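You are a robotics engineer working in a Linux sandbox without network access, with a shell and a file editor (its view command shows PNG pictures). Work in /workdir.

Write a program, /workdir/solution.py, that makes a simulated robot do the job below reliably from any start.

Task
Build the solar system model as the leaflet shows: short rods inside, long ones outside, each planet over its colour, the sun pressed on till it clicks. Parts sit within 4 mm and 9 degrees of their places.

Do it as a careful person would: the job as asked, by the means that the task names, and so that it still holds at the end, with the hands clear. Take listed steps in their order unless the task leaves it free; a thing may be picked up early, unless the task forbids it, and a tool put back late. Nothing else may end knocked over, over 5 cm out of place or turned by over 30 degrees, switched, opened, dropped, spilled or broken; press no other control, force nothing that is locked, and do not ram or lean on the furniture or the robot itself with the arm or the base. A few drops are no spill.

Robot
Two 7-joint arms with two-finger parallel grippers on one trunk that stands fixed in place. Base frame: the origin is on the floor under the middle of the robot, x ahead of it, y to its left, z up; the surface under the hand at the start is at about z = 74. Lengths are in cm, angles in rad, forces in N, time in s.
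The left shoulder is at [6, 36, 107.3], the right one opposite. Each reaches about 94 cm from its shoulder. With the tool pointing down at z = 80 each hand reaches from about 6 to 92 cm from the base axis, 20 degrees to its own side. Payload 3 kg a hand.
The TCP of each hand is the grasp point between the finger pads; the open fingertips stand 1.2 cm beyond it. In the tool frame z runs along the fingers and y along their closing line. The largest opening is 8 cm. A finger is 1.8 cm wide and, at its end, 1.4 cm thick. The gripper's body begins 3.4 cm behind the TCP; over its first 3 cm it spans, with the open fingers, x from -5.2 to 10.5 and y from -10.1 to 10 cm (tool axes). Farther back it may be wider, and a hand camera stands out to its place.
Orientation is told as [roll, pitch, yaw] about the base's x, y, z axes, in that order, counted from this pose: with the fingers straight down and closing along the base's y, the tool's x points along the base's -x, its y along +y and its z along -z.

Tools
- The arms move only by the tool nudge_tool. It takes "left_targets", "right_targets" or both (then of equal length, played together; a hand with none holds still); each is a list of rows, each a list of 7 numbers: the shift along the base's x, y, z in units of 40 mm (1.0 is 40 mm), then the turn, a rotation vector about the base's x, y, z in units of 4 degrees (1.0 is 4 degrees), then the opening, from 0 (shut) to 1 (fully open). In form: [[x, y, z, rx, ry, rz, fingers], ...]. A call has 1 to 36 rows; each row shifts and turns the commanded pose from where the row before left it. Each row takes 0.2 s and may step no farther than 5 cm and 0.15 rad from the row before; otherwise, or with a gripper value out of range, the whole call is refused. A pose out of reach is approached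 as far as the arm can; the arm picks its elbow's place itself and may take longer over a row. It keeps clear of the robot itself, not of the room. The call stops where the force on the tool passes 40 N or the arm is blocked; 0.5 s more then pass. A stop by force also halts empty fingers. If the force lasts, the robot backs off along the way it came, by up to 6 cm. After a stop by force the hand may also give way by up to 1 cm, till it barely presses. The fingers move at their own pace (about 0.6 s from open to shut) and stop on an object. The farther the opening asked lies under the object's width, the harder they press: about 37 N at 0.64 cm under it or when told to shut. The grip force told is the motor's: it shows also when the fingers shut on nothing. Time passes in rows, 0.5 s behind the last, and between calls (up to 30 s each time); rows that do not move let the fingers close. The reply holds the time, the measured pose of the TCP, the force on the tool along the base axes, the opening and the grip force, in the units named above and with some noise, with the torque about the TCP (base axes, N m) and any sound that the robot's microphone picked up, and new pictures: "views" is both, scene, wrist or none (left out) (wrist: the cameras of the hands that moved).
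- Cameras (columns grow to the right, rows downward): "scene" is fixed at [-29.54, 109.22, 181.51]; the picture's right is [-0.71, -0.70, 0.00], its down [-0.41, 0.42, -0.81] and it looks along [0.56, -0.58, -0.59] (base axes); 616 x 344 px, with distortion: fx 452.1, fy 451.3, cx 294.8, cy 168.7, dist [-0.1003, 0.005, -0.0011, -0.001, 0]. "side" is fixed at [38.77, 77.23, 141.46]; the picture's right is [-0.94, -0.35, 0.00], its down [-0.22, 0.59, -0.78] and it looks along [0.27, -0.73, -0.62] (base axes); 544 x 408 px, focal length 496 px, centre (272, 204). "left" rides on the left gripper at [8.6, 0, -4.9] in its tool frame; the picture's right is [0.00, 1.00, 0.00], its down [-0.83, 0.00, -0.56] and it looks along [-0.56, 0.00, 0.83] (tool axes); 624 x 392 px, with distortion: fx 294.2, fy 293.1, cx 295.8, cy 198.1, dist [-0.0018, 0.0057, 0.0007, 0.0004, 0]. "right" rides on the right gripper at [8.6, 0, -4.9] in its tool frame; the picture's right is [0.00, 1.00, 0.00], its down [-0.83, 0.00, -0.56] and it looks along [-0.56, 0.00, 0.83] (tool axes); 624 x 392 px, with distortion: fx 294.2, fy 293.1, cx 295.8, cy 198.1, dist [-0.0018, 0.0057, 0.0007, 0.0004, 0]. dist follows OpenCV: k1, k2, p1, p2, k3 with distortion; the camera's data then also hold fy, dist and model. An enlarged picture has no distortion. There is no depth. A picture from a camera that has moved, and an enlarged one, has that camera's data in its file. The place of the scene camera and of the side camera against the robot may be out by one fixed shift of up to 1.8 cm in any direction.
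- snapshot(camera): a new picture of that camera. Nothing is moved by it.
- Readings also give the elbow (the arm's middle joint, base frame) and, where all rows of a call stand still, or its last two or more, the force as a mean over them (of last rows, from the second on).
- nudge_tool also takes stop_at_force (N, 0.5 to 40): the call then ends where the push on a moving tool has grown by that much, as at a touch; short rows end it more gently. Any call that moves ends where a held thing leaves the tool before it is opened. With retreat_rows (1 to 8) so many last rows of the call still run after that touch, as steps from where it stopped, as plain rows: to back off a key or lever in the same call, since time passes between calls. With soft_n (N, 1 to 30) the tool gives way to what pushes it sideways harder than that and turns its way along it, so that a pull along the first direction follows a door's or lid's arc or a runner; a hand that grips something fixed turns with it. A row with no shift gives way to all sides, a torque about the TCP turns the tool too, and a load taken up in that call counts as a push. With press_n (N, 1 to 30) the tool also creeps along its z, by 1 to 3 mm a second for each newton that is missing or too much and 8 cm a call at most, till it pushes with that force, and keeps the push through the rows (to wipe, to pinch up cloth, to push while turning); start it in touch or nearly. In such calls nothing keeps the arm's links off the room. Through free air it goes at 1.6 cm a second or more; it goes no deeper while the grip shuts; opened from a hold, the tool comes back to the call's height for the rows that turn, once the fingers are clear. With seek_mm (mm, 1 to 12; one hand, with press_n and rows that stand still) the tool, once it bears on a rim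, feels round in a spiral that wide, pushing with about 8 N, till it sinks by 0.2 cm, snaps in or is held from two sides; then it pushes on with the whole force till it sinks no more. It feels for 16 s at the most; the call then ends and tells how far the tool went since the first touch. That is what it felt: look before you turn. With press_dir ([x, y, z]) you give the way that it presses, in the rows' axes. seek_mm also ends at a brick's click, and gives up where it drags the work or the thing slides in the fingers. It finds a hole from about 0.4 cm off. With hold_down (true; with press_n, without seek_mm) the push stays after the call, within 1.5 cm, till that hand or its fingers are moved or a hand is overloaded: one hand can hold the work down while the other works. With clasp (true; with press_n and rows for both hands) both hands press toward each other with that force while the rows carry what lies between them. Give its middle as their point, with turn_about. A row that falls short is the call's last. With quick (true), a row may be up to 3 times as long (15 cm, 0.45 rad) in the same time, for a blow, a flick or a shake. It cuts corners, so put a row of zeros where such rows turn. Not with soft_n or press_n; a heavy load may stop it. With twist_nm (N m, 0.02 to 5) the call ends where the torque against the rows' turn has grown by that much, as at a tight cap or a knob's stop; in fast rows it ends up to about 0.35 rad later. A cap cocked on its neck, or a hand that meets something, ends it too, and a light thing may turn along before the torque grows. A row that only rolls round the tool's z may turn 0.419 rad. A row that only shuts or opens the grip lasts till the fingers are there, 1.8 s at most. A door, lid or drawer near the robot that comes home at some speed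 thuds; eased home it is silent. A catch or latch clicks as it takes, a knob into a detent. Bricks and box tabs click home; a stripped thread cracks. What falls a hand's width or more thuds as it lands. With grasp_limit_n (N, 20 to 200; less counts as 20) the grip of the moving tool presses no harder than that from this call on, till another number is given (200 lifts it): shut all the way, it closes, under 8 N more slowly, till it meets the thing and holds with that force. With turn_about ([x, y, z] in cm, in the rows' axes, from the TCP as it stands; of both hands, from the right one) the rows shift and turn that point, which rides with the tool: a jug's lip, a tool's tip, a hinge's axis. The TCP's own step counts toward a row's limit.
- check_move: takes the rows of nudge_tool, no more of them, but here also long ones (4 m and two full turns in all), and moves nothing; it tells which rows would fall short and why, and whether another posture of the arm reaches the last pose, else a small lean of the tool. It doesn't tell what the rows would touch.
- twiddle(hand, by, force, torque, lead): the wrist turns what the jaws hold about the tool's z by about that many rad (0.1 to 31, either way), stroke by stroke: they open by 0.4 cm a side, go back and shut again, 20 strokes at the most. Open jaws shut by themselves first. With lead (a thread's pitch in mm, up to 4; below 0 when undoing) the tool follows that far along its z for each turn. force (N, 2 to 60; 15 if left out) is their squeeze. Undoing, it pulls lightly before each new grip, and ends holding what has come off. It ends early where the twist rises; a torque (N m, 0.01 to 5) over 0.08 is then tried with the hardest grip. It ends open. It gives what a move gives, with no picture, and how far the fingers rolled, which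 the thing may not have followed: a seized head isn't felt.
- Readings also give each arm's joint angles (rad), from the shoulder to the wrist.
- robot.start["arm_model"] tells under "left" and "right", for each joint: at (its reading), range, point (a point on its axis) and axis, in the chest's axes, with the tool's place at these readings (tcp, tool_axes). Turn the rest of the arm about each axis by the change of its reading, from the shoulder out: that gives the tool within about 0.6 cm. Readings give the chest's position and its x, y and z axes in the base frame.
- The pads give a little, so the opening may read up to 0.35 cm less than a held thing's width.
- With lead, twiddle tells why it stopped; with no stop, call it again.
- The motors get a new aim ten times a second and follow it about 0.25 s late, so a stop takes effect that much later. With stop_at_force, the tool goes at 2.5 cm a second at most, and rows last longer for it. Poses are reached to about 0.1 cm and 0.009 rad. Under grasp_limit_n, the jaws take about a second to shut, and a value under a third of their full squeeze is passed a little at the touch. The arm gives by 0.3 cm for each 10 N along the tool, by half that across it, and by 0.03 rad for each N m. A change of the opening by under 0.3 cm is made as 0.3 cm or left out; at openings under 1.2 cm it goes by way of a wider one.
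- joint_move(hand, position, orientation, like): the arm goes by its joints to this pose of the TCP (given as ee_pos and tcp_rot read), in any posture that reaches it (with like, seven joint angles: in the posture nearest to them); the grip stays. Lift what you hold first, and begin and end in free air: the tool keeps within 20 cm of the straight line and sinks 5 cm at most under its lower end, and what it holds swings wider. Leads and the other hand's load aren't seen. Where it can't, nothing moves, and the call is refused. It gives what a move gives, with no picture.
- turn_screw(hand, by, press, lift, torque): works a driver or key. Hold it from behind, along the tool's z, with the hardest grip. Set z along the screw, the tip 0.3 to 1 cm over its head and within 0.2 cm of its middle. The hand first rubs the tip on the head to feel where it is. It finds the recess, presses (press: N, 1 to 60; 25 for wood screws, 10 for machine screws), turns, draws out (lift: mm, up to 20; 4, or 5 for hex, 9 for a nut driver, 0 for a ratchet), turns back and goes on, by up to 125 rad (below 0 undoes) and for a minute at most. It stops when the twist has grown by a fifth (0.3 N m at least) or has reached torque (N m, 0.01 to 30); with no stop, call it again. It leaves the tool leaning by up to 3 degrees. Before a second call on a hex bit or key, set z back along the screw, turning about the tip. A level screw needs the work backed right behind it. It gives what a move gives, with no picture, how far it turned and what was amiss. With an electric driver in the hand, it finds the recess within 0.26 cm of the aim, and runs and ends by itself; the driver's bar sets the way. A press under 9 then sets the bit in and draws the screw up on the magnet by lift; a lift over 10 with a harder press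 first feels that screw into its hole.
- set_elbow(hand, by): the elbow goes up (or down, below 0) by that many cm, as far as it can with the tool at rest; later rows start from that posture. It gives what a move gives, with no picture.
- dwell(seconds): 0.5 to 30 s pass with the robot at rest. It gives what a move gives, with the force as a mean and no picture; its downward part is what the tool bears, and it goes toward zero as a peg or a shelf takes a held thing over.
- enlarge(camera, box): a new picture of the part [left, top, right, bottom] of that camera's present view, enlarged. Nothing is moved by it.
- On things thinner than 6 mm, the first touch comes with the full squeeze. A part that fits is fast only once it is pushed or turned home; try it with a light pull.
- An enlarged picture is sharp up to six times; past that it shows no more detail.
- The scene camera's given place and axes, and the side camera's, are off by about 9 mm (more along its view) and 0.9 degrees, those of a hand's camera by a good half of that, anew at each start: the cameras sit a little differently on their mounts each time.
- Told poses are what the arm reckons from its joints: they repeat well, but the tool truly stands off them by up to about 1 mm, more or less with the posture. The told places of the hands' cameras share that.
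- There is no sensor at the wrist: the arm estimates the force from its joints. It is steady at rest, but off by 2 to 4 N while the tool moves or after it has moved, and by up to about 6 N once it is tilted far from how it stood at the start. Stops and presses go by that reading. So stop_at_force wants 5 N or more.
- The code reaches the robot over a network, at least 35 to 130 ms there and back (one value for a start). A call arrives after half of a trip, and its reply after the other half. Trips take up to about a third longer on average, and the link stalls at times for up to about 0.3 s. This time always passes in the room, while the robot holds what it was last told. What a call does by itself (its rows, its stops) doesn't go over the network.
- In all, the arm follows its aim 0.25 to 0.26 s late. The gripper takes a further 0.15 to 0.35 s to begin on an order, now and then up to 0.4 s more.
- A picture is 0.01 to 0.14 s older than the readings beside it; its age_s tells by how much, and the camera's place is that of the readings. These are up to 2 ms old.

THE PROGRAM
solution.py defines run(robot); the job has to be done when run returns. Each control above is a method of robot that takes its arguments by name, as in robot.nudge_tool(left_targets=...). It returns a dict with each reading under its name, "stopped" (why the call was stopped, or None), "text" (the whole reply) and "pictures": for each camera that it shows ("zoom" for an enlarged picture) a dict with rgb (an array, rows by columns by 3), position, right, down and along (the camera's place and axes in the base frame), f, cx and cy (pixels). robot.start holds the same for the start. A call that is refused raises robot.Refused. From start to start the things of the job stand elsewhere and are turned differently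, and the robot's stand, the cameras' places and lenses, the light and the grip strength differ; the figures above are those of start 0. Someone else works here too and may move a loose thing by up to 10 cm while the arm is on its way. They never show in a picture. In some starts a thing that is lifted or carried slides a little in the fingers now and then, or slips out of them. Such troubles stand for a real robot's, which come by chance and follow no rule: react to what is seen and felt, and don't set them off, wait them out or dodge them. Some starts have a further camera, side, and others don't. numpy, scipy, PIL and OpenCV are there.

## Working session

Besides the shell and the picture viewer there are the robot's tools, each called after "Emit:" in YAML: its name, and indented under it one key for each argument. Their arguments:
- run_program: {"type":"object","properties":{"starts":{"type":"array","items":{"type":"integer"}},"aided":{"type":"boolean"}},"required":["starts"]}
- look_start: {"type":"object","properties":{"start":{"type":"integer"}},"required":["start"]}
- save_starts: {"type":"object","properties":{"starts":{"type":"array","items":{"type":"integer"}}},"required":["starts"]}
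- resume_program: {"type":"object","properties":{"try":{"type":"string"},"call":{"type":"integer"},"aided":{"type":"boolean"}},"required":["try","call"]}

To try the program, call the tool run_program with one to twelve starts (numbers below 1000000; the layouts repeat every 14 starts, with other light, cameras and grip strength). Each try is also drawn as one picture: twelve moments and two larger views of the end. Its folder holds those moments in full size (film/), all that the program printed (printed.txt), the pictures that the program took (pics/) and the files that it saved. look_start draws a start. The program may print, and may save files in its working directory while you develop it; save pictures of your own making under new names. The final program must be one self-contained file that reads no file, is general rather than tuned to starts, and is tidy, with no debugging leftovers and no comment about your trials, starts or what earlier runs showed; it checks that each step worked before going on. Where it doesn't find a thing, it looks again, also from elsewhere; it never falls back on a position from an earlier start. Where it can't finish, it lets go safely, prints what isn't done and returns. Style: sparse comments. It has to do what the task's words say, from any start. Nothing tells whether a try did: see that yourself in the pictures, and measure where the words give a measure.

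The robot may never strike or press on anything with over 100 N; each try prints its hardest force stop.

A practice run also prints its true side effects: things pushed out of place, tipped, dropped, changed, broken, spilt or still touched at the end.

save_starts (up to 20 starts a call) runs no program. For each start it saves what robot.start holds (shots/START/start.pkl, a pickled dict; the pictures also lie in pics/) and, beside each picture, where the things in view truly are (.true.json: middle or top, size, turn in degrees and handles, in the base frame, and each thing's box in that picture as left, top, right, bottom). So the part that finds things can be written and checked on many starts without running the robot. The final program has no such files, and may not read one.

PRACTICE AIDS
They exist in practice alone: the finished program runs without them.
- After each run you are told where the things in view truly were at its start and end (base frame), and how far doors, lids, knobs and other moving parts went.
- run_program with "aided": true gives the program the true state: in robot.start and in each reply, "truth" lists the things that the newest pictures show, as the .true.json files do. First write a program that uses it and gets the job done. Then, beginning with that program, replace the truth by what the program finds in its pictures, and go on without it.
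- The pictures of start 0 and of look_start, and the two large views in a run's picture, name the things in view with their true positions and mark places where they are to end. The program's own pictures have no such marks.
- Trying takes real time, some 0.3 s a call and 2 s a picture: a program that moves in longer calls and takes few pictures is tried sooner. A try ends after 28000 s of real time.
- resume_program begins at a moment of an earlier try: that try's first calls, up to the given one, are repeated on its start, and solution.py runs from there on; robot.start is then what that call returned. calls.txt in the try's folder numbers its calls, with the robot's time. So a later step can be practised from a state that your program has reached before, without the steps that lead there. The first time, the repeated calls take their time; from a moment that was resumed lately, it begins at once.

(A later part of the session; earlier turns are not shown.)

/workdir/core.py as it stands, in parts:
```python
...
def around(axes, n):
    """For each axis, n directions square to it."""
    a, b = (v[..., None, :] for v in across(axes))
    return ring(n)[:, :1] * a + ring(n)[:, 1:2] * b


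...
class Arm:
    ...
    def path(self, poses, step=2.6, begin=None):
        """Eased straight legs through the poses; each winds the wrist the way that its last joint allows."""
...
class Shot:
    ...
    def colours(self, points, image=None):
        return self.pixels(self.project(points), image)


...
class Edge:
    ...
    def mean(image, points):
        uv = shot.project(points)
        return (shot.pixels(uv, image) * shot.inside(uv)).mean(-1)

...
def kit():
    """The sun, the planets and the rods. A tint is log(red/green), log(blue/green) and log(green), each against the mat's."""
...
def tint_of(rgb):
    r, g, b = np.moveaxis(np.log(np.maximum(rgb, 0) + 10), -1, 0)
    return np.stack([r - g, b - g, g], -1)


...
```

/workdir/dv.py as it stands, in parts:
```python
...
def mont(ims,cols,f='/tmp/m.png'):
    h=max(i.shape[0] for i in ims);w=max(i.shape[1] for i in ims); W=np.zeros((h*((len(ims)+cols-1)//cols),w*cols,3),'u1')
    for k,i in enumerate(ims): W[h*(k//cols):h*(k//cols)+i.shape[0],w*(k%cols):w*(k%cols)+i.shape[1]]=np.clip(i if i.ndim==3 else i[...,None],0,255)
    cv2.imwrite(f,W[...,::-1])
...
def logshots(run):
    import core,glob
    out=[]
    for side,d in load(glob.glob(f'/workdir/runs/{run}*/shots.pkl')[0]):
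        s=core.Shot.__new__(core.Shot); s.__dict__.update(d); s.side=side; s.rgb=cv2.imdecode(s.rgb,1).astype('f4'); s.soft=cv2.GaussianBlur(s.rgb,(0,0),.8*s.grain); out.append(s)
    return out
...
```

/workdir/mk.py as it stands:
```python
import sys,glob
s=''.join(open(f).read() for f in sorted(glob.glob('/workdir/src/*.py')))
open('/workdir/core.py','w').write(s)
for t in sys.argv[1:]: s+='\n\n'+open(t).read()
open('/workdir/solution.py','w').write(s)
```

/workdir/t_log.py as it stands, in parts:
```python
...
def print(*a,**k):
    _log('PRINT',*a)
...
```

```bash
cd /workdir && cat src/j_build.py
```

```text
# ---------------------------------------------------------------- the job

class Builder:
    def __init__(self, robot):
        self.robot = robot
        self.arms = [Arm(robot, "left"), Arm(robot, "right")]
        self.table, self.shunned, self.done, self.clicked = None, [], [], False

    # ---- moving about

    def free_way(self, arm, poses):
        positions, rotations = (np.concatenate(part) for part in zip(*arm.path(poses[1:], 0.8, poses[0])))
        balls = self.table.balls(arm.held)
        if clearance(self.table, positions, rotations, max(arm.width, arm.opening), balls).min() < 1.0:
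            return False
        if arm.held:
            own = arm.held.balls(*arm.hold)
            points = positions[:, None] + own[:, :3] @ rotations.transpose(0, 2, 1)
            gap = (dist(points[:, :, None], balls[:, :3]) - balls[:, 3]).min(-1)
            return (np.minimum(gap, points[..., 2] - self.table.ground(points)) - own[:, 3]).min() > 1.0
        return True

    def make_room(self, arm):
        for other in self.arms:
            if other is not arm and dist(other.pos, other.home[0]) > 1:
                self.travel(other, *other.home)

    def travel(self, arm, pos, rot):
        """Up as far as needed, across and down, with the other hand out of the way."""
        if pos is not arm.home[0]:
            self.make_room(arm)
        (p0, r0), lowest = arm.aim, max(arm.aim[0][2], pos[2])
        inward = unit(((p0 + pos) / 2 - arm.shoulder) * [1, 1, 0])
        detour = (arm.shoulder + 62 * inward, attitude(np.degrees(np.arctan2(inward[1], inward[0])), 15))
        for between in ([], [detour], [(detour[0], r0), (detour[0], rot)]):
            for height in np.arange(lowest, max(lowest, 104) + 0.1, 1.0):
                level = [(np.r_[p[:2], height], r) for p, r in [arm.aim] + between + [(pos, rot)]]
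                if self.free_way(arm, level):
                    poses = level[int(height < p0[2] + 0.05):] + [(pos, rot)] * int(height > pos[2] + 0.05)
                    legs = arm.path(poses, 2.6 if arm.held else 4.0)
                    if arm.can_follow(legs):
                        return self.check(arm, arm.follow(legs), pos)
                    break
        raise Trouble(f"the {arm.side} hand has no way to {np.round(pos)}")

    def check(self, arm, reply, pos=None):
        if arm.held and (arm.width < arm.held.width - 0.8 or arm.width < 0.3):
            part, arm.held = arm.held, None
            self.lose(part)
            raise Trouble(f"{part.name} slipped from the fingers")
        if reply["stopped"] or pos is not None and dist(arm.pos, pos) > 0.6:
            raise Trouble(f"the {arm.side} hand fell short: {reply['stopped']}")

    def settle(self, arm, pos, rot):
        """Goes to the pose and takes up what is left of the way."""
        self.check(arm, arm.move(pos, rot, 1.2, stop_at_force=15), pos)
        for _ in range(2):
            if dist(arm.pos[:2], pos[:2]) > 0.05:
                self.check(arm, arm.shift((pos - arm.pos) * 0.8, free=False))

    def rise(self, arm, by):
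        self.check(arm, arm.move(np.r_[arm.pos[:2], arm.pos[2] + by], arm.rot, 1.2))

    # ---- looking

    def overview(self, arm, x, y, heading):
        pose = np.array([x, y, 95.0]), attitude(heading, 34)
        if self.table:
            self.travel(arm, *pose)
        else:
            self.check(arm, arm.move(*pose, 4.0), pose[0])
        return arm.look()

    def sweep(self, arm, further=0.0):
        arm.opening = 8.0
        return [self.overview(arm, x + further, -arm.sign * y, arm.sign * heading)
                for x, y, heading in ((64, 48, -10), (73, 36, 0), (63, 22, 10), (72, 10, 15), (64, 0, 25))]

    def look_down(self, point, height):
        """Brings the nearest hand's camera straight over the point. Gives that arm."""
        arm = self.nearest_arm(point)
        arm.opening = 8.0
        rots = attitude(np.arange(-180, 180, 15), np.full(24, 34))
        places = np.r_[point[:2], self.table.level + height] - rots @ arm.mount[0]
        cost = arm.strain(places, rots) + (angle(rots[:, :, 0], arm.rot[:, 0]) / 120) ** 2
        self.travel(arm, places[cost.argmin()], rots[cost.argmin()])
        return arm

    def survey(self):
        """Finds the base, sets the cameras right and maps the table."""
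        for arm in self.arms:
            if arm.pos[2] < 100:
                arm.shift((100 - arm.pos[2]) * UP)
            arm.unwind()
        shots, bases = [], []
        for arm in self.arms:
            own, found = [], []
            for further in (0.0, 5.0, -5.0):
                own += self.sweep(arm, further)
                arm.fix = np.median([mount_from_pads(shot) for shot in own[-3:]], 0)
                found = [(shot, *find_base(shot.correct(arm.fix), 74 + MAT_H + BASE_H)) for shot in own]
                found = sorted((f for f in found if f[2] > 0.4), key=lambda f: dist(f[0].pos[:2], f[1][:2]))[:3]
                if found:
                    break
            arm.move(*arm.home, 4.0)
            if not found:
                raise Trouble("the base is not in sight")
            arm.fix, seen = calibrate([f[0] for f in found], [f[1] for f in found])
            arm.mat = mat_tint(found[0][0], seen[0])
            for shot in own:
                shot.correct(arm.fix).mat = arm.mat
            shots.append(own)
            bases.append(seen.mean(0))
        base = np.mean(bases, 0)
        for arm, own, seen in zip(self.arms, shots, bases):
            arm.offset = (seen - base)[:3]
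            for shot in own:
                shot.pos = shot.pos - arm.offset
        shots = shots[0] + shots[1]
        self.table = table = Table(base, shots)
        table.parts = kit()
        self.find_balls(shots, table.parts[:9])
        self.find_rods(shots)
        for part in table.parts[:9]:
            if part.pos is None:
                self.search(part)
        pegs = peaks(table, shots, 0, peg_score, self.unclaimed(0.3) & (table.mat.ravel() > 0), 16)
        table.pegs = np.reshape([np.r_[foot + 0.25 * UP, 0.45] for score, foot in pegs if score > 0.26], (-1, 4))

    def unclaimed(self, margin, without=None):
        """The table's cells that are clear of what is known to stand there, and of the coloured spots."""
        table = self.table
        balls = np.r_[table.balls(without), np.c_[sockets(table.base), np.full(8, SOCKET_R)]]
        balls = balls[(balls[:, 2] - balls[:, 3] < table.base[2] + 0.5)]
        free = np.ones(table.shape, np.uint8)
        for ball in balls:
            middle = np.round((ball[:2] - table.corner) / table.STEP).astype(int)
            cv2.circle(free, middle[::-1].tolist(), int((ball[3] + margin) / table.STEP), 0, -1)
        return free.ravel() > 0

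    def find_balls(self, shots, parts, allowed=True):
        found = [(score, pos, part) for part in parts for score, pos in
                 peaks(self.table, shots, part.drop + 0.05, lambda s, c: ball_score(s, part, c),
                       allowed & self.unclaimed(0.6 * part.radius), 3, part.radius + 1)]
        for score, pos, part in sorted(found, key=lambda f: -f[0]):
            taken = any(dist(pos, p.pos) < 0.8 * (p.radius + part.radius) for p in self.table.parts if p.pos is not None)
            if score > 0.33 and part.pos is None and not taken:
                part.pos, part.axis, part.inspected = pos, UP, False

    def find_rods(self, shots):
        table = self.table
        allowed = self.unclaimed(0.7) & (table.ground(table.cells) < table.base[2])
        feet = [foot for score, foot in peaks(table, shots, 0, holder_score, allowed, 11) if score > 0.2]
        for batch in [feet[:8]] + [[foot] for foot in feet[8:]]:
            for foot in sorted(batch, key=lambda foot: foot[1]) if len(table.holders) < 8 else []:
                holder = Spot("holder", foot + HOLDER_H * UP)
                if self.read_spot(holder):
                    table.holders.append(holder)

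    def read_spot(self, spot, way=(11, 0, 0)):
        """Looks at a holder or socket at a slant and notes the rod in it. Tells whether the spot is there."""
        foot = spot.top - (HOLDER_H if spot.kind == "holder" else SOCKET_H) * UP
        arm = self.look_down(foot + way, 27)
        shot = self.charted(arm, arm.look(foot + 4.5 * UP, 4.0))
        if spot.kind == "holder":
            foot, score = measure_holder(shot, foot)
            if score < 0.3:
                return False
            spot.top = foot + HOLDER_H * UP
        length = standing_rod(shot, foot)
        for rod in self.table.parts:
            if rod.is_rod and rod.pos is None and 2 * rod.drop == length:
                rod.pos, rod.axis, rod.spot = spot.seat(rod), UP, spot
                break
        return True

    def lose(self, part):
        part.pos, part.spot, part.last = None, None, part.pos

    def nearest_arm(self, point):
        return min(self.arms, key=lambda arm: dist(arm.shoulder, point))

    def charted(self, arm, shot):
        shot.pos = shot.pos - arm.offset
        return shot

    def search(self, part):
        """Looks where the part was last seen, then around that place, then all over the table."""
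        table = self.table
        if part.is_rod:
            near = table.base[:3] if part.last is None else part.last
            for spot in sorted(table.holders + table.sockets, key=lambda s: dist(s.top, near)):
                if not table.part_at(spot) and (dist(spot.top[:2], near[:2]) < 3 or spot.kind == "holder" and not spot.emptied):
                    self.read_spot(spot, (-11, 0, 0))
                    if part.pos is not None:
                        return
            return
        places = [] if part.last is None else [part.last + [dx, 0, 0] for dx in (0, -9)]
        places += [table.base[:3] + [dx, dy, 0] for dy, dx in ((0, -14), (25, -14), (25, 4), (48, -8), (-25, -14), (-25, 4), (-48, -8))]
        for place in places:
            arm = self.look_down(place, 32)
            self.find_balls([self.charted(arm, arm.look())], [part])
            if part.pos is not None:
                return

    def measure(self, arm, part, slack=0.15):
        """Measures a resting part from near by; gives its middle as this arm reckons it."""
        guess = part.pos + arm.offset
        shot = arm.look(guess, max(part.drop, part.width / 2) + 1.2)
        if part.is_rod:
            moves = np.pad(grid(span_of(0.7, 0.04), span_of(0.7, 0.04)), ((0, 0), (0, 4)))
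            begin = part.spot.depth(part) + 0.6 if part.spot else 0
            pos, _, score = measure_rod(shot, part, guess + part.drop * UP, UP, begin, moves, np.diag([0.2, 0.2, 0.05, 0, 0, 0])[:3])
        else:
            pos, score = measure_ball(shot, part, guess, unit(guess - shot.pos) if slack > 0.2 else UP, 1.1, slack)
        if score < (0.35 if part.is_rod else 0.45):
            self.lose(part)
            raise Trouble(f"{part.name} is not where it was")
        part.pos = pos - arm.offset
        if not part.is_rod:
            self.judge_axis(shot, part, pos)
            part.skin = skin_of(shot, part, pos)
        return part.pos + arm.offset

    def judge_axis(self, shot, part, pos):
        axis = axis_of(shot, part, pos, part.axis)
        nested = part.spot is not None and part.spot.nests(part)
        if axis is None:
            hole_due = part.axis @ unit(pos - shot.pos) > 0.7
            axis = UP if not nested and (hole_due or not part.inspected) else part.axis
        part.true_axis = angle(axis, UP) < 5 and not nested
        part.axis = UP if part.true_axis else axis
        if part.spot is None or part.spot.kind == "flat":
            height = self.table.ground(part.pos) + (part.drop if part.true_axis else part.radius)
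            way = unit(pos - shot.pos)
            if way[2] < -0.7 and abs(height - part.pos[2]) < 0.35:
                part.pos = part.pos + way * (height - part.pos[2]) / way[2]

    def inspect(self, part):
        """Looks straight down on a ball, to see which way its hole lies."""
        self.measure(self.look_down(part.pos, 28), part)
        part.inspected = True

    def measure_held(self, arm):
        """Measures where the part sits in the fingers, and how it has rolled there."""
        part = arm.held
        shot = arm.look(part.pos, max(part.drop, part.width / 2) + 0.9)
        middle, axis = shot.from_tool(arm.hold[0]), arm.rot @ arm.hold[1]
        if part.is_rod:
            return
        pos, score = measure_ball(shot, part, middle, unit(middle - shot.pos), 0.9, 0.3)
        if score < 0.3:
            raise Trouble(f"{part.name} does not show in the fingers")
        roll, fit = roll_of(shot, part, pos, arm.skin[0] @ arm.rot.T, arm.skin[1])
        if fit > 0.35 and angle(roll @ axis, axis) > 3:
            axis, arm.skin = roll @ axis, (arm.skin[0] @ (roll @ arm.rot).T @ arm.rot, arm.skin[1])
        seen = axis_of(shot, part, pos, axis)
        if seen is not None and angle(seen, axis) > 2:
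            axis = seen
        arm.hold = (shot.to_tool(pos), axis @ arm.rot)
        part.pos, part.axis = pos, axis

    def sight(self, arm, spot):
        """The spot as this arm reckons it from where it stands."""
        table, guess = self.table, spot.top + arm.offset
        if spot.kind == "flat":
            return replace(spot, top=guess)
        shot = arm.look()
        if spot.kind == "holder":
            foot = guess - HOLDER_H * UP
            x, share = fit_edges([shot], lambda x, s: holder_outline(x, 40), foot, [0.15, 0.15, 0.03], (4, 2, 1.5), arm.held.balls())
            return replace(spot, top=x + HOLDER_H * UP if share > 0.3 else guess)
        balls = table.balls()[len(base_balls(table.base)):] + np.r_[arm.offset, 0.1]
        base, share = fit_base(shot, table.base + np.r_[arm.offset, 0], balls, (7, 3.5, 2, 1.5))
        if share < 0.35:
            raise Trouble("the base is not where it was")
        return replace(spot, top=with_base(spot.top, table.base, base))

    # ---- handling

    def take_pose(self, plan, pos):
        part, rot = plan.part, plan.take
        hold = pos + part.grip * part.axis - rot @ POCKET
        lift = tips_lift(self.table, hold - plan.arm.offset, rot, part.width + 1.3, nest_floor(part, pos - plan.arm.offset))
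        if lift < 0.1 and not part.is_rod and not part.true_axis:
            # A ball that is to be turned is held near the fingertips, which would else meet the ground first.
            seat = plan.spot.seat(part)
            later = tips_lift(self.table, seat - plan.leave @ POCKET, plan.leave, part.width, nest_floor(part, seat))
            hold = hold + min(later, 0.4) * rot @ plan.leave[2]
        return hold + lift * UP, rot

    def take(self, plan):
        arm, part = plan.arm, plan.part
        before = part.pos, part.axis
        pos, rot = self.take_pose(plan, part.pos + arm.offset)
        arm.opening = part.width + 1.3
        self.travel(arm, pos + LOOK_HEIGHT * UP, rot)
        pos, rot = self.take_pose(plan, self.measure(arm, part))
        if dist(part.pos, before[0]) > 0.7 or angle(part.axis, before[1]) > 12:
            raise Trouble(f"{part.name} lies otherwise than it did")
        try:
            self.check(arm, arm.follow(arm.path([(pos + (LOOK_HEIGHT - 0.5) * UP, rot), (pos + UP, rot)], 1.0), stop_at_force=12))
            self.settle(arm, pos, rot)
            arm.fingers(0)
            if not -0.55 < arm.width - part.width < 0.15:
                raise Trouble(f"the fingers shut to {arm.width} cm on {part.name}")
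        except Trouble:
            self.shunned.append((arm.side, part.pos, rot))
            arm.fingers(part.width + 1.3)
            self.rise(arm, LOOK_HEIGHT)
            raise
        part.pos = part.pos + arm.offset
        if part.spot:
            part.spot.emptied = True
        depth, part.spot = part.spot.depth(part) if part.spot else 0.0, None
        arm.bear(part)
        arm.hold[0][1] -= (arm.hold[0] + part.grip * arm.hold[1])[1]
        self.rise(arm, depth + 1.8)

    def leave_pose(self, plan, spot, over):
        arm, part, rot = plan.arm, plan.part, plan.leave
        if not spot.nests(part):
            tip = swing(rot @ arm.hold[1], UP)
            rot = turn(tip * (min(1, 0.04 / max(dist(tip), 1e-6)) if spot.kind == "flat" else 1)) @ rot
        return spot.seat(part) + over * UP - rot @ arm.hold[0], rot

    def hover(self, plan, spot):
        """The lowest pose over the spot in which the camera sees what the hand holds."""
        arm, part, balls = plan.arm, plan.part, self.table.balls(plan.part)
        for over in spot.depth(part) + np.arange(1.8, 10):
            pos, rot = self.leave_pose(plan, spot, over)
            if not screened(pos + rot @ arm.mount[0], pos + rot @ POCKET, part.radius + 0.4, balls):
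                break
        return pos, rot

    def leave(self, plan):
        arm, part = plan.arm, plan.part
        spot, depth = replace(plan.spot, top=plan.spot.top + arm.offset), plan.spot.depth(part)
        self.travel(arm, *self.hover(plan, spot))
        for _ in range(3):
            self.measure_held(arm)
            if angle(plan.leave @ arm.hold[1], UP) > (20 if spot.kind == "flat" else 10) and not spot.nests(part):
                raise Trouble(f"{part.name} has turned in the fingers")
            spot = self.sight(arm, plan.spot)
            pos, rot = self.hover(plan, spot)
            if dist(pos[:2], arm.pos[:2]) < 0.4 and dist(turn_of(rot @ arm.rot.T)) < 0.06:
                break
            self.check(arm, arm.move(pos, rot, 1.2), pos)
        pos, rot = self.leave_pose(plan, spot, plan.early)
        pos = pos + UP * tips_lift(self.table, pos - arm.offset, rot, part.width + 0.6, nest_floor(part, plan.spot.seat(part)))
        self.lower(arm, pos, rot, self.leave_pose(plan, spot, depth)[0][2], depth > 0)
        if spot.kind == "pin":
            self.press(arm)
        arm.held = None
        arm.fingers(part.width + 0.6)
        part.pos, part.spot = spot.seat(part) - arm.offset, plan.spot
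        part.true_axis = not spot.nests(part)
        part.inspected = spot.kind != "flat"
        if part.true_axis:
            part.axis = UP
        self.rise(arm, LOOK_HEIGHT)
        if spot.kind != "flat":
            self.confirm(arm, part)

    def lower(self, arm, pos, rot, mouth, guided):
        """Lowers the held part to pos. Where it lands on the rim, at the height mouth, it feels around for the hole."""
        for off in np.r_[[np.zeros(3)], 0.14 * ring(4), 0.28 * ring(6)] if guided else [0]:
            self.settle(arm, np.r_[(pos + off)[:2], mouth + 0.5], rot)
            reply = arm.shift((pos[2] - arm.pos[2]) * UP, step=0.22, stop_at_force=12, free=False)
            self.check(arm, {"stopped": None})
            if arm.pos[2] < (mouth - 0.4 if guided else pos[2] + 0.4):
                return
            self.rise(arm, 0.5)
        self.rise(arm, 1.3)
        raise Trouble(f"{arm.held.name} does not go down")

    def press(self, arm):
        """Pushes straight down, giving way sideways, till the snap is heard."""
        for _ in range(14):
            reply = arm.shift(np.r_[0.02 * arm.force[:2], -0.25 if arm.force[2] < 17 else -0.15], free=False)
            self.clicked |= "snap" in reply["text"] or "click" in reply["text"]
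            if self.clicked or reply["stopped"] or arm.force[2] > 35:
                break
        arm.move(arm.pos + 0.1 * UP, arm.rot)

    def confirm(self, arm, part):
        """Checks that the part rests in its seat; looks from elsewhere where the view is not free."""
        seat, spot, balls = part.pos, part.spot, self.table.balls(part)
        eye = Shot(arm, arm.lens, True)
        target = seat + part.grip * UP
        if screened(eye.pos, target, part.radius + 0.2, balls) or angle(target - eye.pos, eye.rot[:, 2]) > 28:
            eyes = np.r_[seat[:2], self.table.level + 26] + 7 * ring(12)
            arm = self.look_down(eyes[(eyes[:, 0] + 20 * screened(eyes, target, part.radius + 0.4, balls)).argmin()], 26)
        self.measure(arm, part, 0.9)
        off = part.pos - seat
        print("   seated", part.name, np.round(off, 2), round(float(part.tilt), 1))
        if dist(off[:2]) > 0.45 or abs(off[2]) > 0.45:
            part.spot, part.true_axis = None, part.is_rod
            raise Trouble(f"{part.name} is not seated")
        if part.is_rod and spot.kind == "socket":
            self.table.rods[spot.index].top[:2] = spot.top[:2] + off[:2]
        part.pos = spot.seat(part)

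    # ---- the steps

    def choose(self, parts, goal):
        for plan in Planner(self.table, self.arms, self.shunned).next_moves(parts, goal)[:6]:
            arm, part = plan.arm, plan.part
            seat = plan.spot.seat(part) + (part.grip + plan.early) * UP - plan.leave @ POCKET
            poses = [] if arm.held else [self.take_pose(plan, part.pos)]
            poses = [(np.r_[p[:2], z], r) for p, r in poses + [(seat, plan.leave)] for z in (p[2] + 7, p[2], p[2] + 7)]
            self.make_room(arm)
            if arm.can_follow(arm.path(poses[:-1], 4.0)):
                return plan
        raise Trouble(f"no hand can bring {parts[0].name} to its place")

    def fill(self, goal, candidates):
        """Brings one of the candidates to the goal."""
        failures = 0
        for _ in range(24):
            if self.table.part_at(goal) in candidates:
                return True
            try:
                parts = [arm.held for arm in self.arms if arm.held]
                if not parts:
                    for part in self.table.parts:
                        if part.pos is None:
                            self.search(part)
                    parts = [p for p in candidates if p.spot not in self.done and p.pos is not None]
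                    if not parts:
                        raise Trouble(f"{candidates[0].name} is not in sight")
                    if not parts[0].inspected:
                        self.inspect(parts[0])
                    if self.table.part_at(goal) in candidates:
                        continue
                plan = self.choose(parts, goal)
                if not plan.arm.held:
                    self.take(plan)
                self.leave(plan)
            except Trouble as trouble:
                print(f"{trouble}; trying again")
                failures += 1
                if failures > 5:
                    break
        return False

    def build(self):
        self.survey()
        table = self.table
        sun, planets = table.parts[0], table.parts[1:9]
        steps = [(table.pin, [sun])]
        for group, rods in ((range(4), table.parts[9:13]), (range(4, 8), table.parts[13:17])):
            store = np.mean([rod.pos for rod in rods if rod.pos is not None] or [table.base[:3]], 0)
            far = self.nearest_arm(store).shoulder
            steps += [(table.sockets[k], rods) for k in sorted(group, key=lambda k: -dist(table.sockets[k].top, far))]
            steps += [(table.rods[k], [planets[k]]) for k in group]
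        for goal, candidates in steps:
            if not self.fill(goal, candidates):
                break
            self.done.append(goal)
        for arm in self.arms:
            self.travel(arm, *arm.home)


def run(robot):
    Builder(robot).build()
```

```bash
cd /workdir && python3 lg.py 022_start7 290-525 | grep -v "^#[0-9]* *\(took\|held\|fit_base\)" | cut -c1-120 | awk 'NR<=400' | grep -v "sight\|measure_rod" | head -120; ls runs | tail -8
```

```text
== 022_start7
#290 measure_ball Mars [-0.36,-0.68,0.01] 0.59
#290 PRINT Mars lies otherwise than it did; trying again
#291 TRUTH Mars [68.5,39.5,77.5] [0.24,0.74,-0.18] tilt 96 believed 95
#291 PLAN Mars [68.29,38.86,77.69] tilt 95 left flat None [67.53,-1.91,76.36] -105/-35 15/60 early 0.00 cost 22.3
#294 measure_ball Mars [0.11,-0.05,0.02] 0.55
#297 TRUTH Mars [68.6,39.4,77.5] [0.23,0.69,-0.2] tilt 96 believed 95
#302 TRUTH Mars held [0.3,0.07,-0.71] tilt 6 believed 0
#302 measure_ball Mars [0.15,0.03,-0.28] 0.60
#302 roll_of 19.8 0.25
#304 call left [67.01,-2.09,78.28] [1.1,0.9,11.7] 2.23 
#306 PRINT Mars does not go down; trying again
#307 PLAN Mars [67.62,-1.76,79.6] tilt 0 left flat None [67.53,-1.91,76.36] 15/60 23/60 early 0.00 cost 11.5
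#310 TRUTH Mars held [0.15,-0.02,-0.4] tilt 3 believed 0
#310 measure_ball Mars [0.12,0.09,-0.29] 0.64
#310 roll_of 30.1 0.28
#314 call left [66.86,-2.29,78.31] [0.0,2.0,6.0] 2.23 
#321 measure_ball Mars [0.02,-0.15,-0.0] 0.94
#322 PLAN Mars [67.55,-2.05,77.41] tilt 0 right rod 3 [73.25,-5.89,81.86] 15/25 15/25 early 0.15 cost 3.9
#325 measure_ball Mars [-0.02,0.02,-0.0] 0.94
#333 TRUTH Mars held [-0.03,-0.07,0.1] tilt 1 believed 0
#333 measure_ball Mars [-0.04,-0.02,0.01] 0.86
#333 roll_of 0.9 0.60
#338 call right [73.1,-5.87,82.18] [-1.1,-0.7,2.0] 2.25 
#341 measure_ball Mars [-0.07,-0.0,-0.06] 0.89
#341 PRINT    seated Mars [-0.07 -0.   -0.06] 0.0
#344 PLAN a long rod [68.69,-19.47,79.06] tilt 0 left socket 7 [84.84,13.26,77.86] -23/25 23/25 early 0.15 cost 4.8
#356 TRUTH a long rod held [-0.05,-0.07,0.03] tilt 0 believed 0
#361 call left [84.84,13.24,85.15] [2.4,1.1,0.0] 0.7 
#364 PRINT    seated a long rod [0.01 0.01 0.02] 0.0
#365 PLAN a long rod [68.65,-25.31,79.06] tilt 0 left socket 4 [88.47,2.86,77.86] -45/35 -23/35 early 0.15 cost 6.2
#374 TRUTH a long rod [88.5,2.8,84.2] [3.66,-10.46,3.34] tilt 0 believed 0
#375 TRUTH a long rod held [-0.04,-0.03,0.02] tilt 0 believed 0
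#380 call left [88.3,2.86,85.2] [0.9,0.5,2.6] 0.7 
#383 PRINT    seated a long rod [-0.01 -0.01  0.01] 0.0
#386 PLAN a long rod [68.73,-30.99,79.06] tilt 0 right socket 6 [81.78,-10.98,77.86] -82/20 -38/20 early 0.15 cost 3.3
#395 TRUTH a long rod [81.8,-10.9,84.2] [-6.67,-13.76,3.34] tilt 0 believed 0
#396 TRUTH a long rod held [-0.13,-0.04,0.06] tilt 0 believed 0
#399 call right [81.6,-10.82,85.12] [-0.4,0.0,2.8] 0.7 
#402 PRINT    seated a long rod [-0.04 -0.04  0.02] 0.0
#403 PLAN a long rod [68.77,-36.79,79.06] tilt 0 right socket 5 [68.99,7.15,77.86] -15/20 -38/20 early 0.15 cost 4.7
#414 TRUTH a long rod [68.9,7.0,84.2] [-15.94,-6.26,3.34] tilt 0 believed 0
#415 TRUTH a long rod held [-0.03,-0.06,0.06] tilt 0 believed 0
#419 call right [68.84,7.25,85.14] [-0.3,-0.8,4.2] 0.7 
#422 PRINT    seated a long rod [ 0.02 -0.02  0.02] 0.0
#425 measure_ball Jupiter [-0.11,-0.04,-0.19] 0.85
#425 axis_of 0.5 vs 0.5
#428 PLAN Jupiter [73.62,-19.14,76.96] tilt 0 left rod 4 [88.46,2.86,85.36] -15/35 -30/35 early 0.15 cost 7.0
#431 measure_ball Jupiter [-0.06,-0.02,-0.16] 0.86
#431 axis_of 1.0 vs 1.0
#438 TRUTH Jupiter held [0.05,-0.04,0.03] tilt 0 believed 0
#438 measure_ball Jupiter [-0.0,-0.01,0.04] 0.93
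#438 roll_of 7.0 0.95
#438 axis_of 0.8 vs 0.6
#442 call left [88.41,2.95,86.43] [3.0,0.0,1.4] 5.0 
#445 measure_ball Jupiter [-0.09,0.08,-0.34] 0.94
#445 axis_of 1.0 vs 1.0
#445 PRINT    seated Jupiter [-0.09  0.08 -0.34] 0.0
#450 measure_ball Saturn [0.03,-0.12,-0.02] 0.98
#450 axis_of 0.2 vs 0.2
#451 PLAN Saturn [62.96,-39.22,76.36] tilt 0 right rod 5 [69.01,7.13,85.36] 0/20 -23/20 early 0.15 cost 5.6
#454 measure_ball Saturn [-0.02,-0.0,0.02] 0.95
#454 axis_of 0.1 vs 0.1
#463 TRUTH Saturn held [0.05,-0.1,0.04] tilt 0 believed 0
#463 measure_ball Saturn [0.02,-0.0,0.04] 0.75
#463 roll_of 2.6 0.90
#463 axis_of 1.6 vs 1.3
#467 call right [68.78,7.24,85.21] [-1.6,1.0,2.9] 5.55 
#470 measure_ball Saturn [-0.02,0.06,-0.13] 0.82
#470 axis_of 0.6 vs 0.6
#470 PRINT    seated Saturn [-0.02  0.06 -0.13] 0.0
#473 measure_ball Uranus [0.03,-0.01,-0.02] 0.99
#473 axis_of 0.2 vs 0.2
#474 PLAN Uranus [85.56,-19.92,76.21] tilt 0 right rod 6 [81.75,-11.01,85.36] 60/30 82/30 early 0.15 cost 3.1
#478 measure_ball Uranus [0.0,0.01,0.0] 0.99
#478 axis_of 0.7 vs 0.7
#487 TRUTH Uranus held [-0.06,-0.04,0.14] tilt 0 believed 0
#487 measure_ball Uranus [0.0,-0.01,0.05] 0.97
#487 roll_of 1.7 0.80
#487 axis_of 1.3 vs 1.6
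#490 call right [81.75,-11.12,85.61] [-0.9,0.6,2.5] 3.5 
#493 measure_ball Uranus [0.06,-0.01,-0.21] 0.95
#493 axis_of 0.3 vs 0.3
#493 PRINT    seated Uranus [ 0.06 -0.01 -0.21] 0.0
#496 measure_ball Neptune [-0.05,0.01,-0.03] 0.98
#496 axis_of 0.9 vs 0.9
#501 PLAN Neptune [62.88,-19.3,76.11] tilt 0 left rod 7 [84.85,13.26,85.36] -30/25 -75/25 early 0.15 cost 5.4
#504 measure_ball Neptune [-0.15,-0.06,-0.14] 0.96
#504 axis_of 0.9 vs 0.9
#513 measure_ball Neptune [-0.02,0.05,0.02] 0.90
#513 roll_of 1.9 0.84
#516 call left [84.88,13.22,85.57] [-0.3,0.6,1.4] 3.35 
#519 measure_ball Neptune [-0.04,0.01,-0.27] 0.92
#519 axis_of 1.2 vs 1.2
#519 PRINT    seated Neptune [-0.04  0.01 -0.27] 0.0
019_start0
020_start0
021_start0
021_start1
021_start7
022_start0
022_start5
022_start7
```

```bash
cd /workdir && python3 lg.py 022_start5 55-95 | cut -c1-140
```

```text
== 022_start5
#55 measure_ball the sun [-0.14,0.12,-0.02] 0.98
#56 PLAN the sun [82.01,-30.26,77.19] tilt 0 right pin None [78.55,1.02,83.79] 0/20 7/20 early 0.00 cost 3.9
#59 measure_ball the sun [-0.03,-0.03,0.02] 0.96
#63 took 5.61 [-0.04,0.0,0.33] [0.34,0.0,-0.94]
#65 call right [81.91,-30.36,88.04] [-0.1,0.6,-0.5] 2.94 stopped
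#65 PRINT the sun slipped from the fingers; trying again
#71 measure_ball the sun [0.11,0.1,-0.05] 0.98
#72 PLAN the sun [79.66,-29.08,77.19] tilt 0 right pin None [78.55,1.02,83.79] 0/20 7/20 early 0.00 cost 3.9
#75 measure_ball the sun [-0.04,0.01,-0.11] 0.96
#79 took 5.55 [0.0,0.0,0.33] [0.34,-0.0,-0.94]
#82 measure_ball the sun [-0.01,0.03,0.0] 0.83
#82 roll_of 2.2 0.36
#82 held [-0.0,-0.03,0.32] [0.34,-0.0,-0.94]
#83 fit_base [78.53,1.03,76.34,-0.0] 0.78
#83 sight [-0.02,0.03,0.01]
#85 call right [78.42,0.99,86.76] [-0.2,0.5,-0.2] 5.52 stopped
#90 call right [78.6,1.07,86.76] [-0.2,0.3,-0.3] 5.52 stopped
#94 call right [78.41,1.19,86.74] [-0.5,1.0,-0.3] 5.52 stopped
```

```bash
cd /workdir && cat dv.py && python3 dv.py 022_start5 59,70,71,75,82,83 3 0.7; ls runs/022_start5 runs/022_start5/film; python3 lg.py 022_start5 95-400 | grep -v "call\|fit_base\|sight" | head -30
```

```text
import numpy as np, pickle, cv2
from scipy.spatial.transform import Rotation as Rot
from scipy.optimize import least_squares
from scipy.ndimage import map_coordinates, gaussian_filter
np.set_printoptions(precision=3,suppress=True,linewidth=150)
R0=np.diag([-1.,1,-1])
def rpy2R(r): return Rot.from_euler('xyz',r).as_matrix()@R0
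def load(f): return pickle.load(open(f,'rb'))
def camRt(p):
    R=np.array([p['right'],p['down'],p['along']]).T; u,_,vt=np.linalg.svd(R); return u@vt,np.array(p['position'],float)
def proj(p,X,d=None):
    R,t=camRt(p)
    if d is not None: t=t+R@d[:3]; R=R@Rot.from_rotvec(d[3:]).as_matrix()
    c=(np.asarray(X,float)-t)@R; x=c[...,0]/c[...,2]; y=c[...,1]/c[...,2]
    if 'dist' in p:
        k1,k2,p1,p2,k3=p['dist']; r=x*x+y*y; s=1+k1*r+k2*r*r+k3*r**3
        x,y=x*s+2*p1*x*y+p2*(r+2*x*x),y*s+p1*(r+2*y*y)+2*p2*x*y
    return np.stack([p['cx']+p['f']*x,p['cy']+p.get('fy',p['f'])*y],-1)
def samp(im,uv): 
    return cv2.remap(im,uv[...,0].astype('f4'),uv[...,1].astype('f4'),cv2.INTER_LINEAR)
def shots(f):
    import core
    D,T=load(f); out={}
    for h,S in D.items():
        out[h]=[]
        for d in S:
            s=core.Shot.__new__(core.Shot); s.__dict__.update(d); s.rgb=s.rgb.astype('f4'); s.grain=d.get('grain',1.); s.slopes=None; s.soft=cv2.GaussianBlur(s.rgb,(0,0),.8*s.grain); out[h].append(s)
    return out,T
def mont(ims,cols,f='/tmp/m.png'):
    h=max(i.shape[0] for i in ims);w=max(i.shape[1] for i in ims); W=np.zeros((h*((len(ims)+cols-1)//cols),w*cols,3),'u1')
    for k,i in enumerate(ims): W[h*(k//cols):h*(k//cols)+i.shape[0],w*(k%cols):w*(k%cols)+i.shape[1]]=np.clip(i if i.ndim==3 else i[...,None],0,255)
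    cv2.imwrite(f,W[...,::-1])
class FakeRobot:
    def __init__(s,start): s.start=start
def start_shots(n):
    import core,json
    d=load(f'/workdir/shots/{n}/start.pkl'); out={}
    for h in('left','right'):
        a=core.Arm(FakeRobot(d),h); a.lens=d['pictures'][h]; p,r=core.told_pose(a.lens); a.mount=(a.rot.T@(p-a.pos),a.rot.T@r)
        out[h]=(a,core.Shot(a,a.lens))
    T={}
    for c in d['pictures']:
        for t in json.load(open(f'/workdir/shots/{n}/pics/000_{c}.true.json'))['things']: T[(t['name'],tuple(t['centre']))]=t
    return out,list(T.values())
def draw(s,curves,box=None,k=3,col=(255,0,255)):
    r,c=s.rgb.shape[:2]; x0,y0,x1,y1=box or (0,0,c,r)
    im=cv2.resize(np.clip(s.rgb[y0:y1,x0:x1],0,255).astype('u1'),None,fx=k,fy=k,interpolation=cv2.INTER_CUBIC)
    for X in curves:
        for u in (s.project(np.reshape(X,(-1,3)))-[x0,y0]+.5)*k-.5:
            if 0<=u[0]<im.shape[1]-1 and 0<=u[1]<im.shape[0]-1: im[int(u[1]+.5),int(u[0]+.5)]=col
    return im
def logshots(run):
    import core,glob
    out=[]
    for side,d in load(glob.glob(f'/workdir/runs/{run}*/shots.pkl')[0]):
        s=core.Shot.__new__(core.Shot); s.__dict__.update(d); s.side=side; s.rgb=cv2.imdecode(s.rgb,1).astype('f4'); s.soft=cv2.GaussianBlur(s.rgb,(0,0),.8*s.grain); out.append(s)
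    return out
def show(run,ns,cols=3,k=.7):
    S=[s for s in logshots(run) if s.n in ns]
    ims=[cv2.resize(s.rgb,None,fx=k*624/s.rgb.shape[1],fy=k*624/s.rgb.shape[1],interpolation=cv2.INTER_AREA) for s in S]
    for s,i in zip(S,ims): cv2.putText(i,str(s.n),(3,14),0,.5,(255,0,255),1)
    mont(ims,cols)
if __name__=='__main__':
    import sys; show(sys.argv[1],[int(a) for a in sys.argv[2].split(',')],*[t(a) for t,a in zip((int,float),sys.argv[3:])])
runs/022_start5:
calls.txt
film
film.png
log.txt
pics
printed.txt
shots.pkl
solution.py

runs/022_start5/film:
00_0s.png
01_26s.png
02_59s.png
03_78s.png
04_101s.png
05_132s.png
06_165s.png
07_205s.png
08_255s.png
09_299s.png
10_371s.png
11_450s.png
== 022_start5
#127 PRINT the sun does not go down; trying again
#128 PLAN the sun [78.66,0.74,88.14] tilt 0 right pin None [78.55,1.02,83.79] 7/20 7/20 early 0.00 cost 0.9
#131 measure_ball the sun [-0.04,-0.01,0.08] 0.86
#131 roll_of 0.9 0.35
#131 held [-0.01,-0.03,0.24] [0.34,-0.0,-0.94]
#174 PRINT the sun does not go down; trying again
#175 PLAN the sun [78.62,0.65,88.29] tilt 0 right pin None [78.55,1.02,83.79] 7/20 7/20 early 0.00 cost 0.9
#178 measure_ball the sun [-0.01,-0.0,0.01] 0.86
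#178 roll_of 3.6 0.37
#178 held [-0.02,-0.03,0.22] [0.32,0.06,-0.94]
#224 PRINT the sun does not go down; trying again
#225 PLAN the sun [78.67,0.83,88.25] tilt 0 right pin None [78.55,1.02,83.79] 8/19 7/20 early 0.00 cost 2.2
#228 measure_ball the sun [0.01,0.01,-0.0] 0.87
#228 roll_of 5.4 0.38
#228 held [-0.01,-0.03,0.23] [0.38,-0.01,-0.93]
#231 measure_ball the sun [0.0,0.01,0.01] 0.85
#231 roll_of 4.5 0.38
#231 held [-0.0,-0.04,0.23] [0.33,0.04,-0.94]
#234 measure_ball the sun [-0.0,-0.01,-0.01] 0.82
#234 roll_of 4.5 0.37
#234 held [-0.01,-0.03,0.23] [0.38,-0.01,-0.93]
#279 PRINT the sun does not go down; trying again
#280 PLAN the sun [78.67,0.82,88.29] tilt 0 right pin None [78.55,1.02,83.79] 7/22 7/20 early 0.00 cost 1.8
#283 measure_ball the sun [-0.0,-0.0,0.01] 0.86
#283 roll_of 3.2 0.35
#283 held [-0.01,-0.03,0.22] [0.35,0.03,-0.94]
#326 PRINT the sun does not go down; trying again
```

View /tmp/m.png

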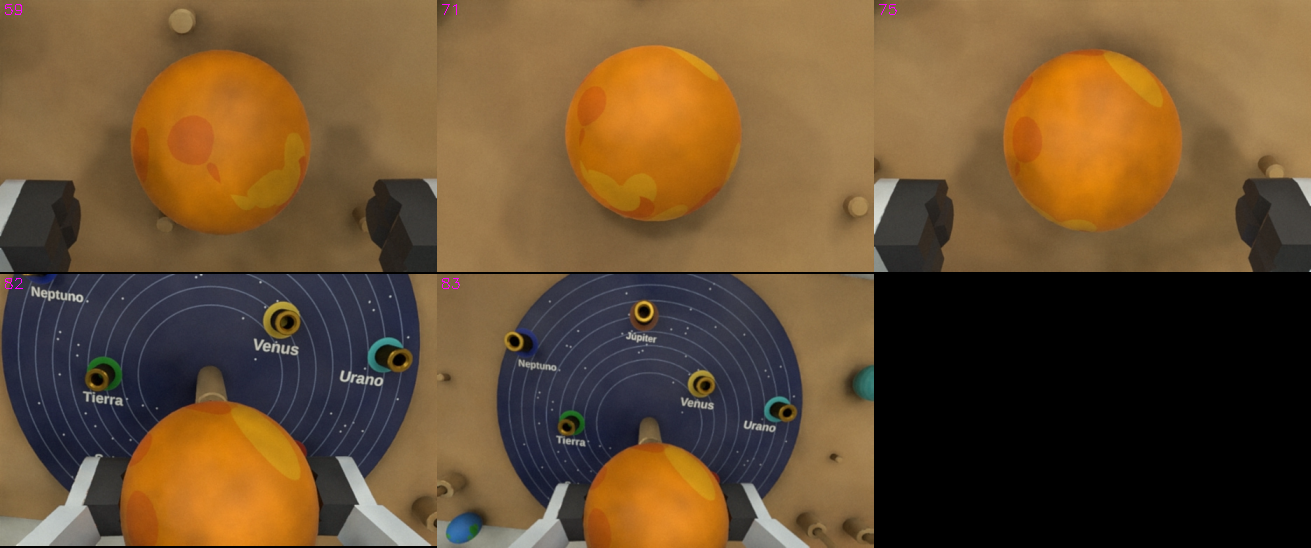

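```bash
cd /workdir
python3 lg.py 022_start0 262-276 | cut -c1-130; python3 lg.py 022_start0 | grep -n "Jupiter" | head -12;  python3 lg.py 022_start7 268-290 | cut -c1-130
```

```text
== 022_start0
#262 measure_ball Mars [-0.18,-0.18,-0.03] 0.99
#263 PLAN Mars [56.13,35.19,74.96] tilt 0 left rod 3 [73.24,-0.82,81.81] 15/15 15/15 early 0.15 cost 5.7
#267 measure_ball Mars [-0.06,-0.0,-0.17] 0.98
#271 call left [56.24,35.26,75.42] [0.1,-1.4,-0.6] 3.81 stops so far: 1,the hardest at 40 N | stopped
#273 PRINT the left hand fell short: stopped
#274 PLAN Mars [56.16,35.21,74.96] tilt 0 left rod 3 [73.24,-0.82,81.81] 112/25 53/25 early 0.15 cost 5.7
19:#374 measure_ball Jupiter [0.01,-0.03,-0.02] 0.13
20:#374 PRINT Jupiter is not where it was; trying again
21:#375 TRUTH Jupiter [59.3,-26.7,76.5] [1.0,1.0,1.0] tilt 0 believed None
22:#380 measure_ball Jupiter [0.62,-0.16,-0.02] 0.24
23:#380 PRINT Jupiter is not where it was; trying again
== 022_start7
#268 measure_ball Mars [-0.12,-0.02,-0.01] 0.99
#268 axis_of 180.0 vs 180.0
#269 PLAN Mars [58.21,34.87,75.21] tilt 180 left holder None [68.65,39.53,76.56] -158/-25 -105/60 early 0.00 cost 59.6
#272 measure_ball Mars [0.09,0.06,-0.1] 0.92
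#272 axis_of 180.0 vs 0.0
#276 took 2.35 [0.04,0.0,0.41] [0.42,-0.0,0.91]
#279 TRUTH Mars held [0.05,0.1,0.12] tilt 95 believed 95
#279 measure_ball Mars [-0.01,0.03,-0.02] 0.70
#279 roll_of 5.1 0.24
#279 held [0.01,0.01,0.39] [0.42,-0.0,0.91]
#280 sight [0.0,-0.0,0.0]
#283 call left [68.83,39.86,78.01] [-0.7,-0.3,0.4] 2.35 
#286 measure_ball Mars [-0.23,-0.0,-0.41] 0.80
#286 PRINT    seated Mars [-0.23 -0.   -0.41] 94.9
#287 PLAN Mars [68.65,39.53,77.68] tilt 95 left flat None [67.53,-1.91,76.36] -105/-30 15/60 early 0.00 cost 21.9
#290 measure_ball Mars [-0.36,-0.68,0.01] 0.59
#290 PRINT Mars lies otherwise than it did; trying again
```

```bash
cd /workdir && cat > /tmp/a.py <<'E'
import sys; sys.path.insert(0,'/workdir')
from dv import *
import core
A=[s for s in logshots('022_start0') if s.n in (267,374,380)]+[s for s in logshots('022_start7') if s.n in (286,290,302)]
ims=[cv2.resize(s.rgb,(437,274),interpolation=cv2.INTER_AREA) for s in A]
mont(ims,3)
J=core.kit()[5]
for s in A[1:3]:
    c=np.array([[59.3,-26.7,76.4]]); way=c-s.pos
    face=np.concatenate([k*core.around(way,8) for k in (.35,.6,.78)],1)
    print(core.tint_of(s.colours(c[:,None]+2.6*face).mean(1))-s.mat, J.tint, s.mat)
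E
python3 /tmp/a.py; sed -n 268,274p runs/022_start0/calls.txt | cut -c1-250
```

```text
[[ 0.186 -0.068  0.027]] (0.055, 0.0, -0.15) [ 0.234 -0.393  4.678]
[[ 0.174 -0.067 -0.12 ]] (0.055, 0.0, -0.15) [ 0.234 -0.393  4.678]
268 427.7 s nudge_tool
269 429.0 s nudge_tool
270 430.2 s nudge_tool
271 431.2 s nudge_tool
272 432.2 s nudge_tool
273 434.3 s nudge_tool
274 436.3 s check_move
```

View /tmp/m.png

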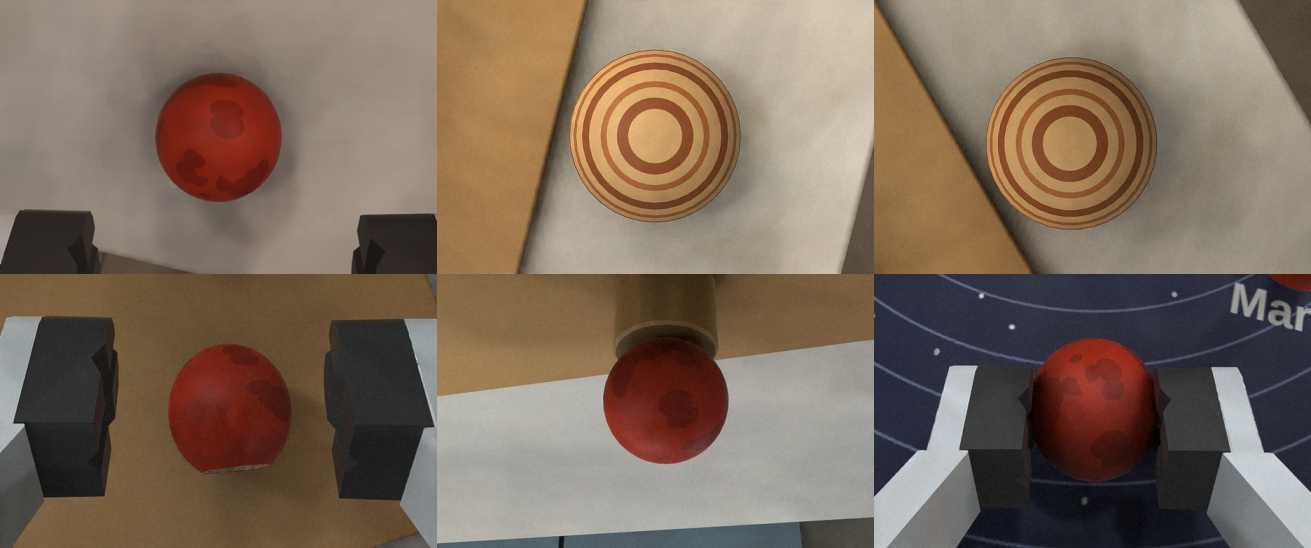

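```bash
cd /workdir && python3 lg.py 022_start0 380-420 | cut -c1-260 | awk '!s[substr($0,6,60)]++' | head -20
```

```text
== 022_start0
#380 measure_ball Jupiter [0.62,-0.16,-0.02] 0.24
#380 PRINT Jupiter is not where it was; trying again
#386 measure_ball Jupiter [0.25,-0.01,-0.01] 0.68
#386 axis_of 0.1 vs 0.1
#389 PLAN Jupiter [59.36,-26.64,76.31] tilt 0 left rod 4 [88.43,7.93,85.31] -7/25 -23/25 early 0.15 cost 6.0
#390 check left hand would fall short: row 22 (row 22: the arm would meet the other arm; short by 1.6 cm and 0.0 rad; another posture of the arm reaches th
#392 check left hand would fall short: row 28,29 (row 28: the arm would meet the other arm; short by 1.5 cm and 0.0 rad; another posture of the arm reaches
#392 PRINT the left hand has no way to [ 59. -27.  81.]; trying again
```

```bash
cd /workdir && cat > t_tip.py <<'E'
def run(robot):
    def go(dz,dx=0,**k):
        r=robot.nudge_tool(left_targets=[[dx/4,0,dz/4,0,0,0,3.8/8],[0,0,0,0,0,0,3.8/8],[0,0,0,0,0,0,3.8/8]],**k)
        print(dz,dx,r['left_ee_pos'],r['left_wrist_force'],r['stopped']); return r
    s=robot.start; print(s['left_ee_pos'],s['left_tcp_rot'],s['left_wrist_force'],s['stopped'])
    go(.6)
    for i in range(12):
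        r=go(-.1)
        if r['stopped'] or r['left_wrist_force'][2]>15: break
    go(0,.1); go(0,-.1); go(.8)
    go(-1.2,stop_at_force=6); go(.8); go(-1.2,stop_at_force=12)
E
python3 mk.py t_tip.py
```

```text
(no output)
```

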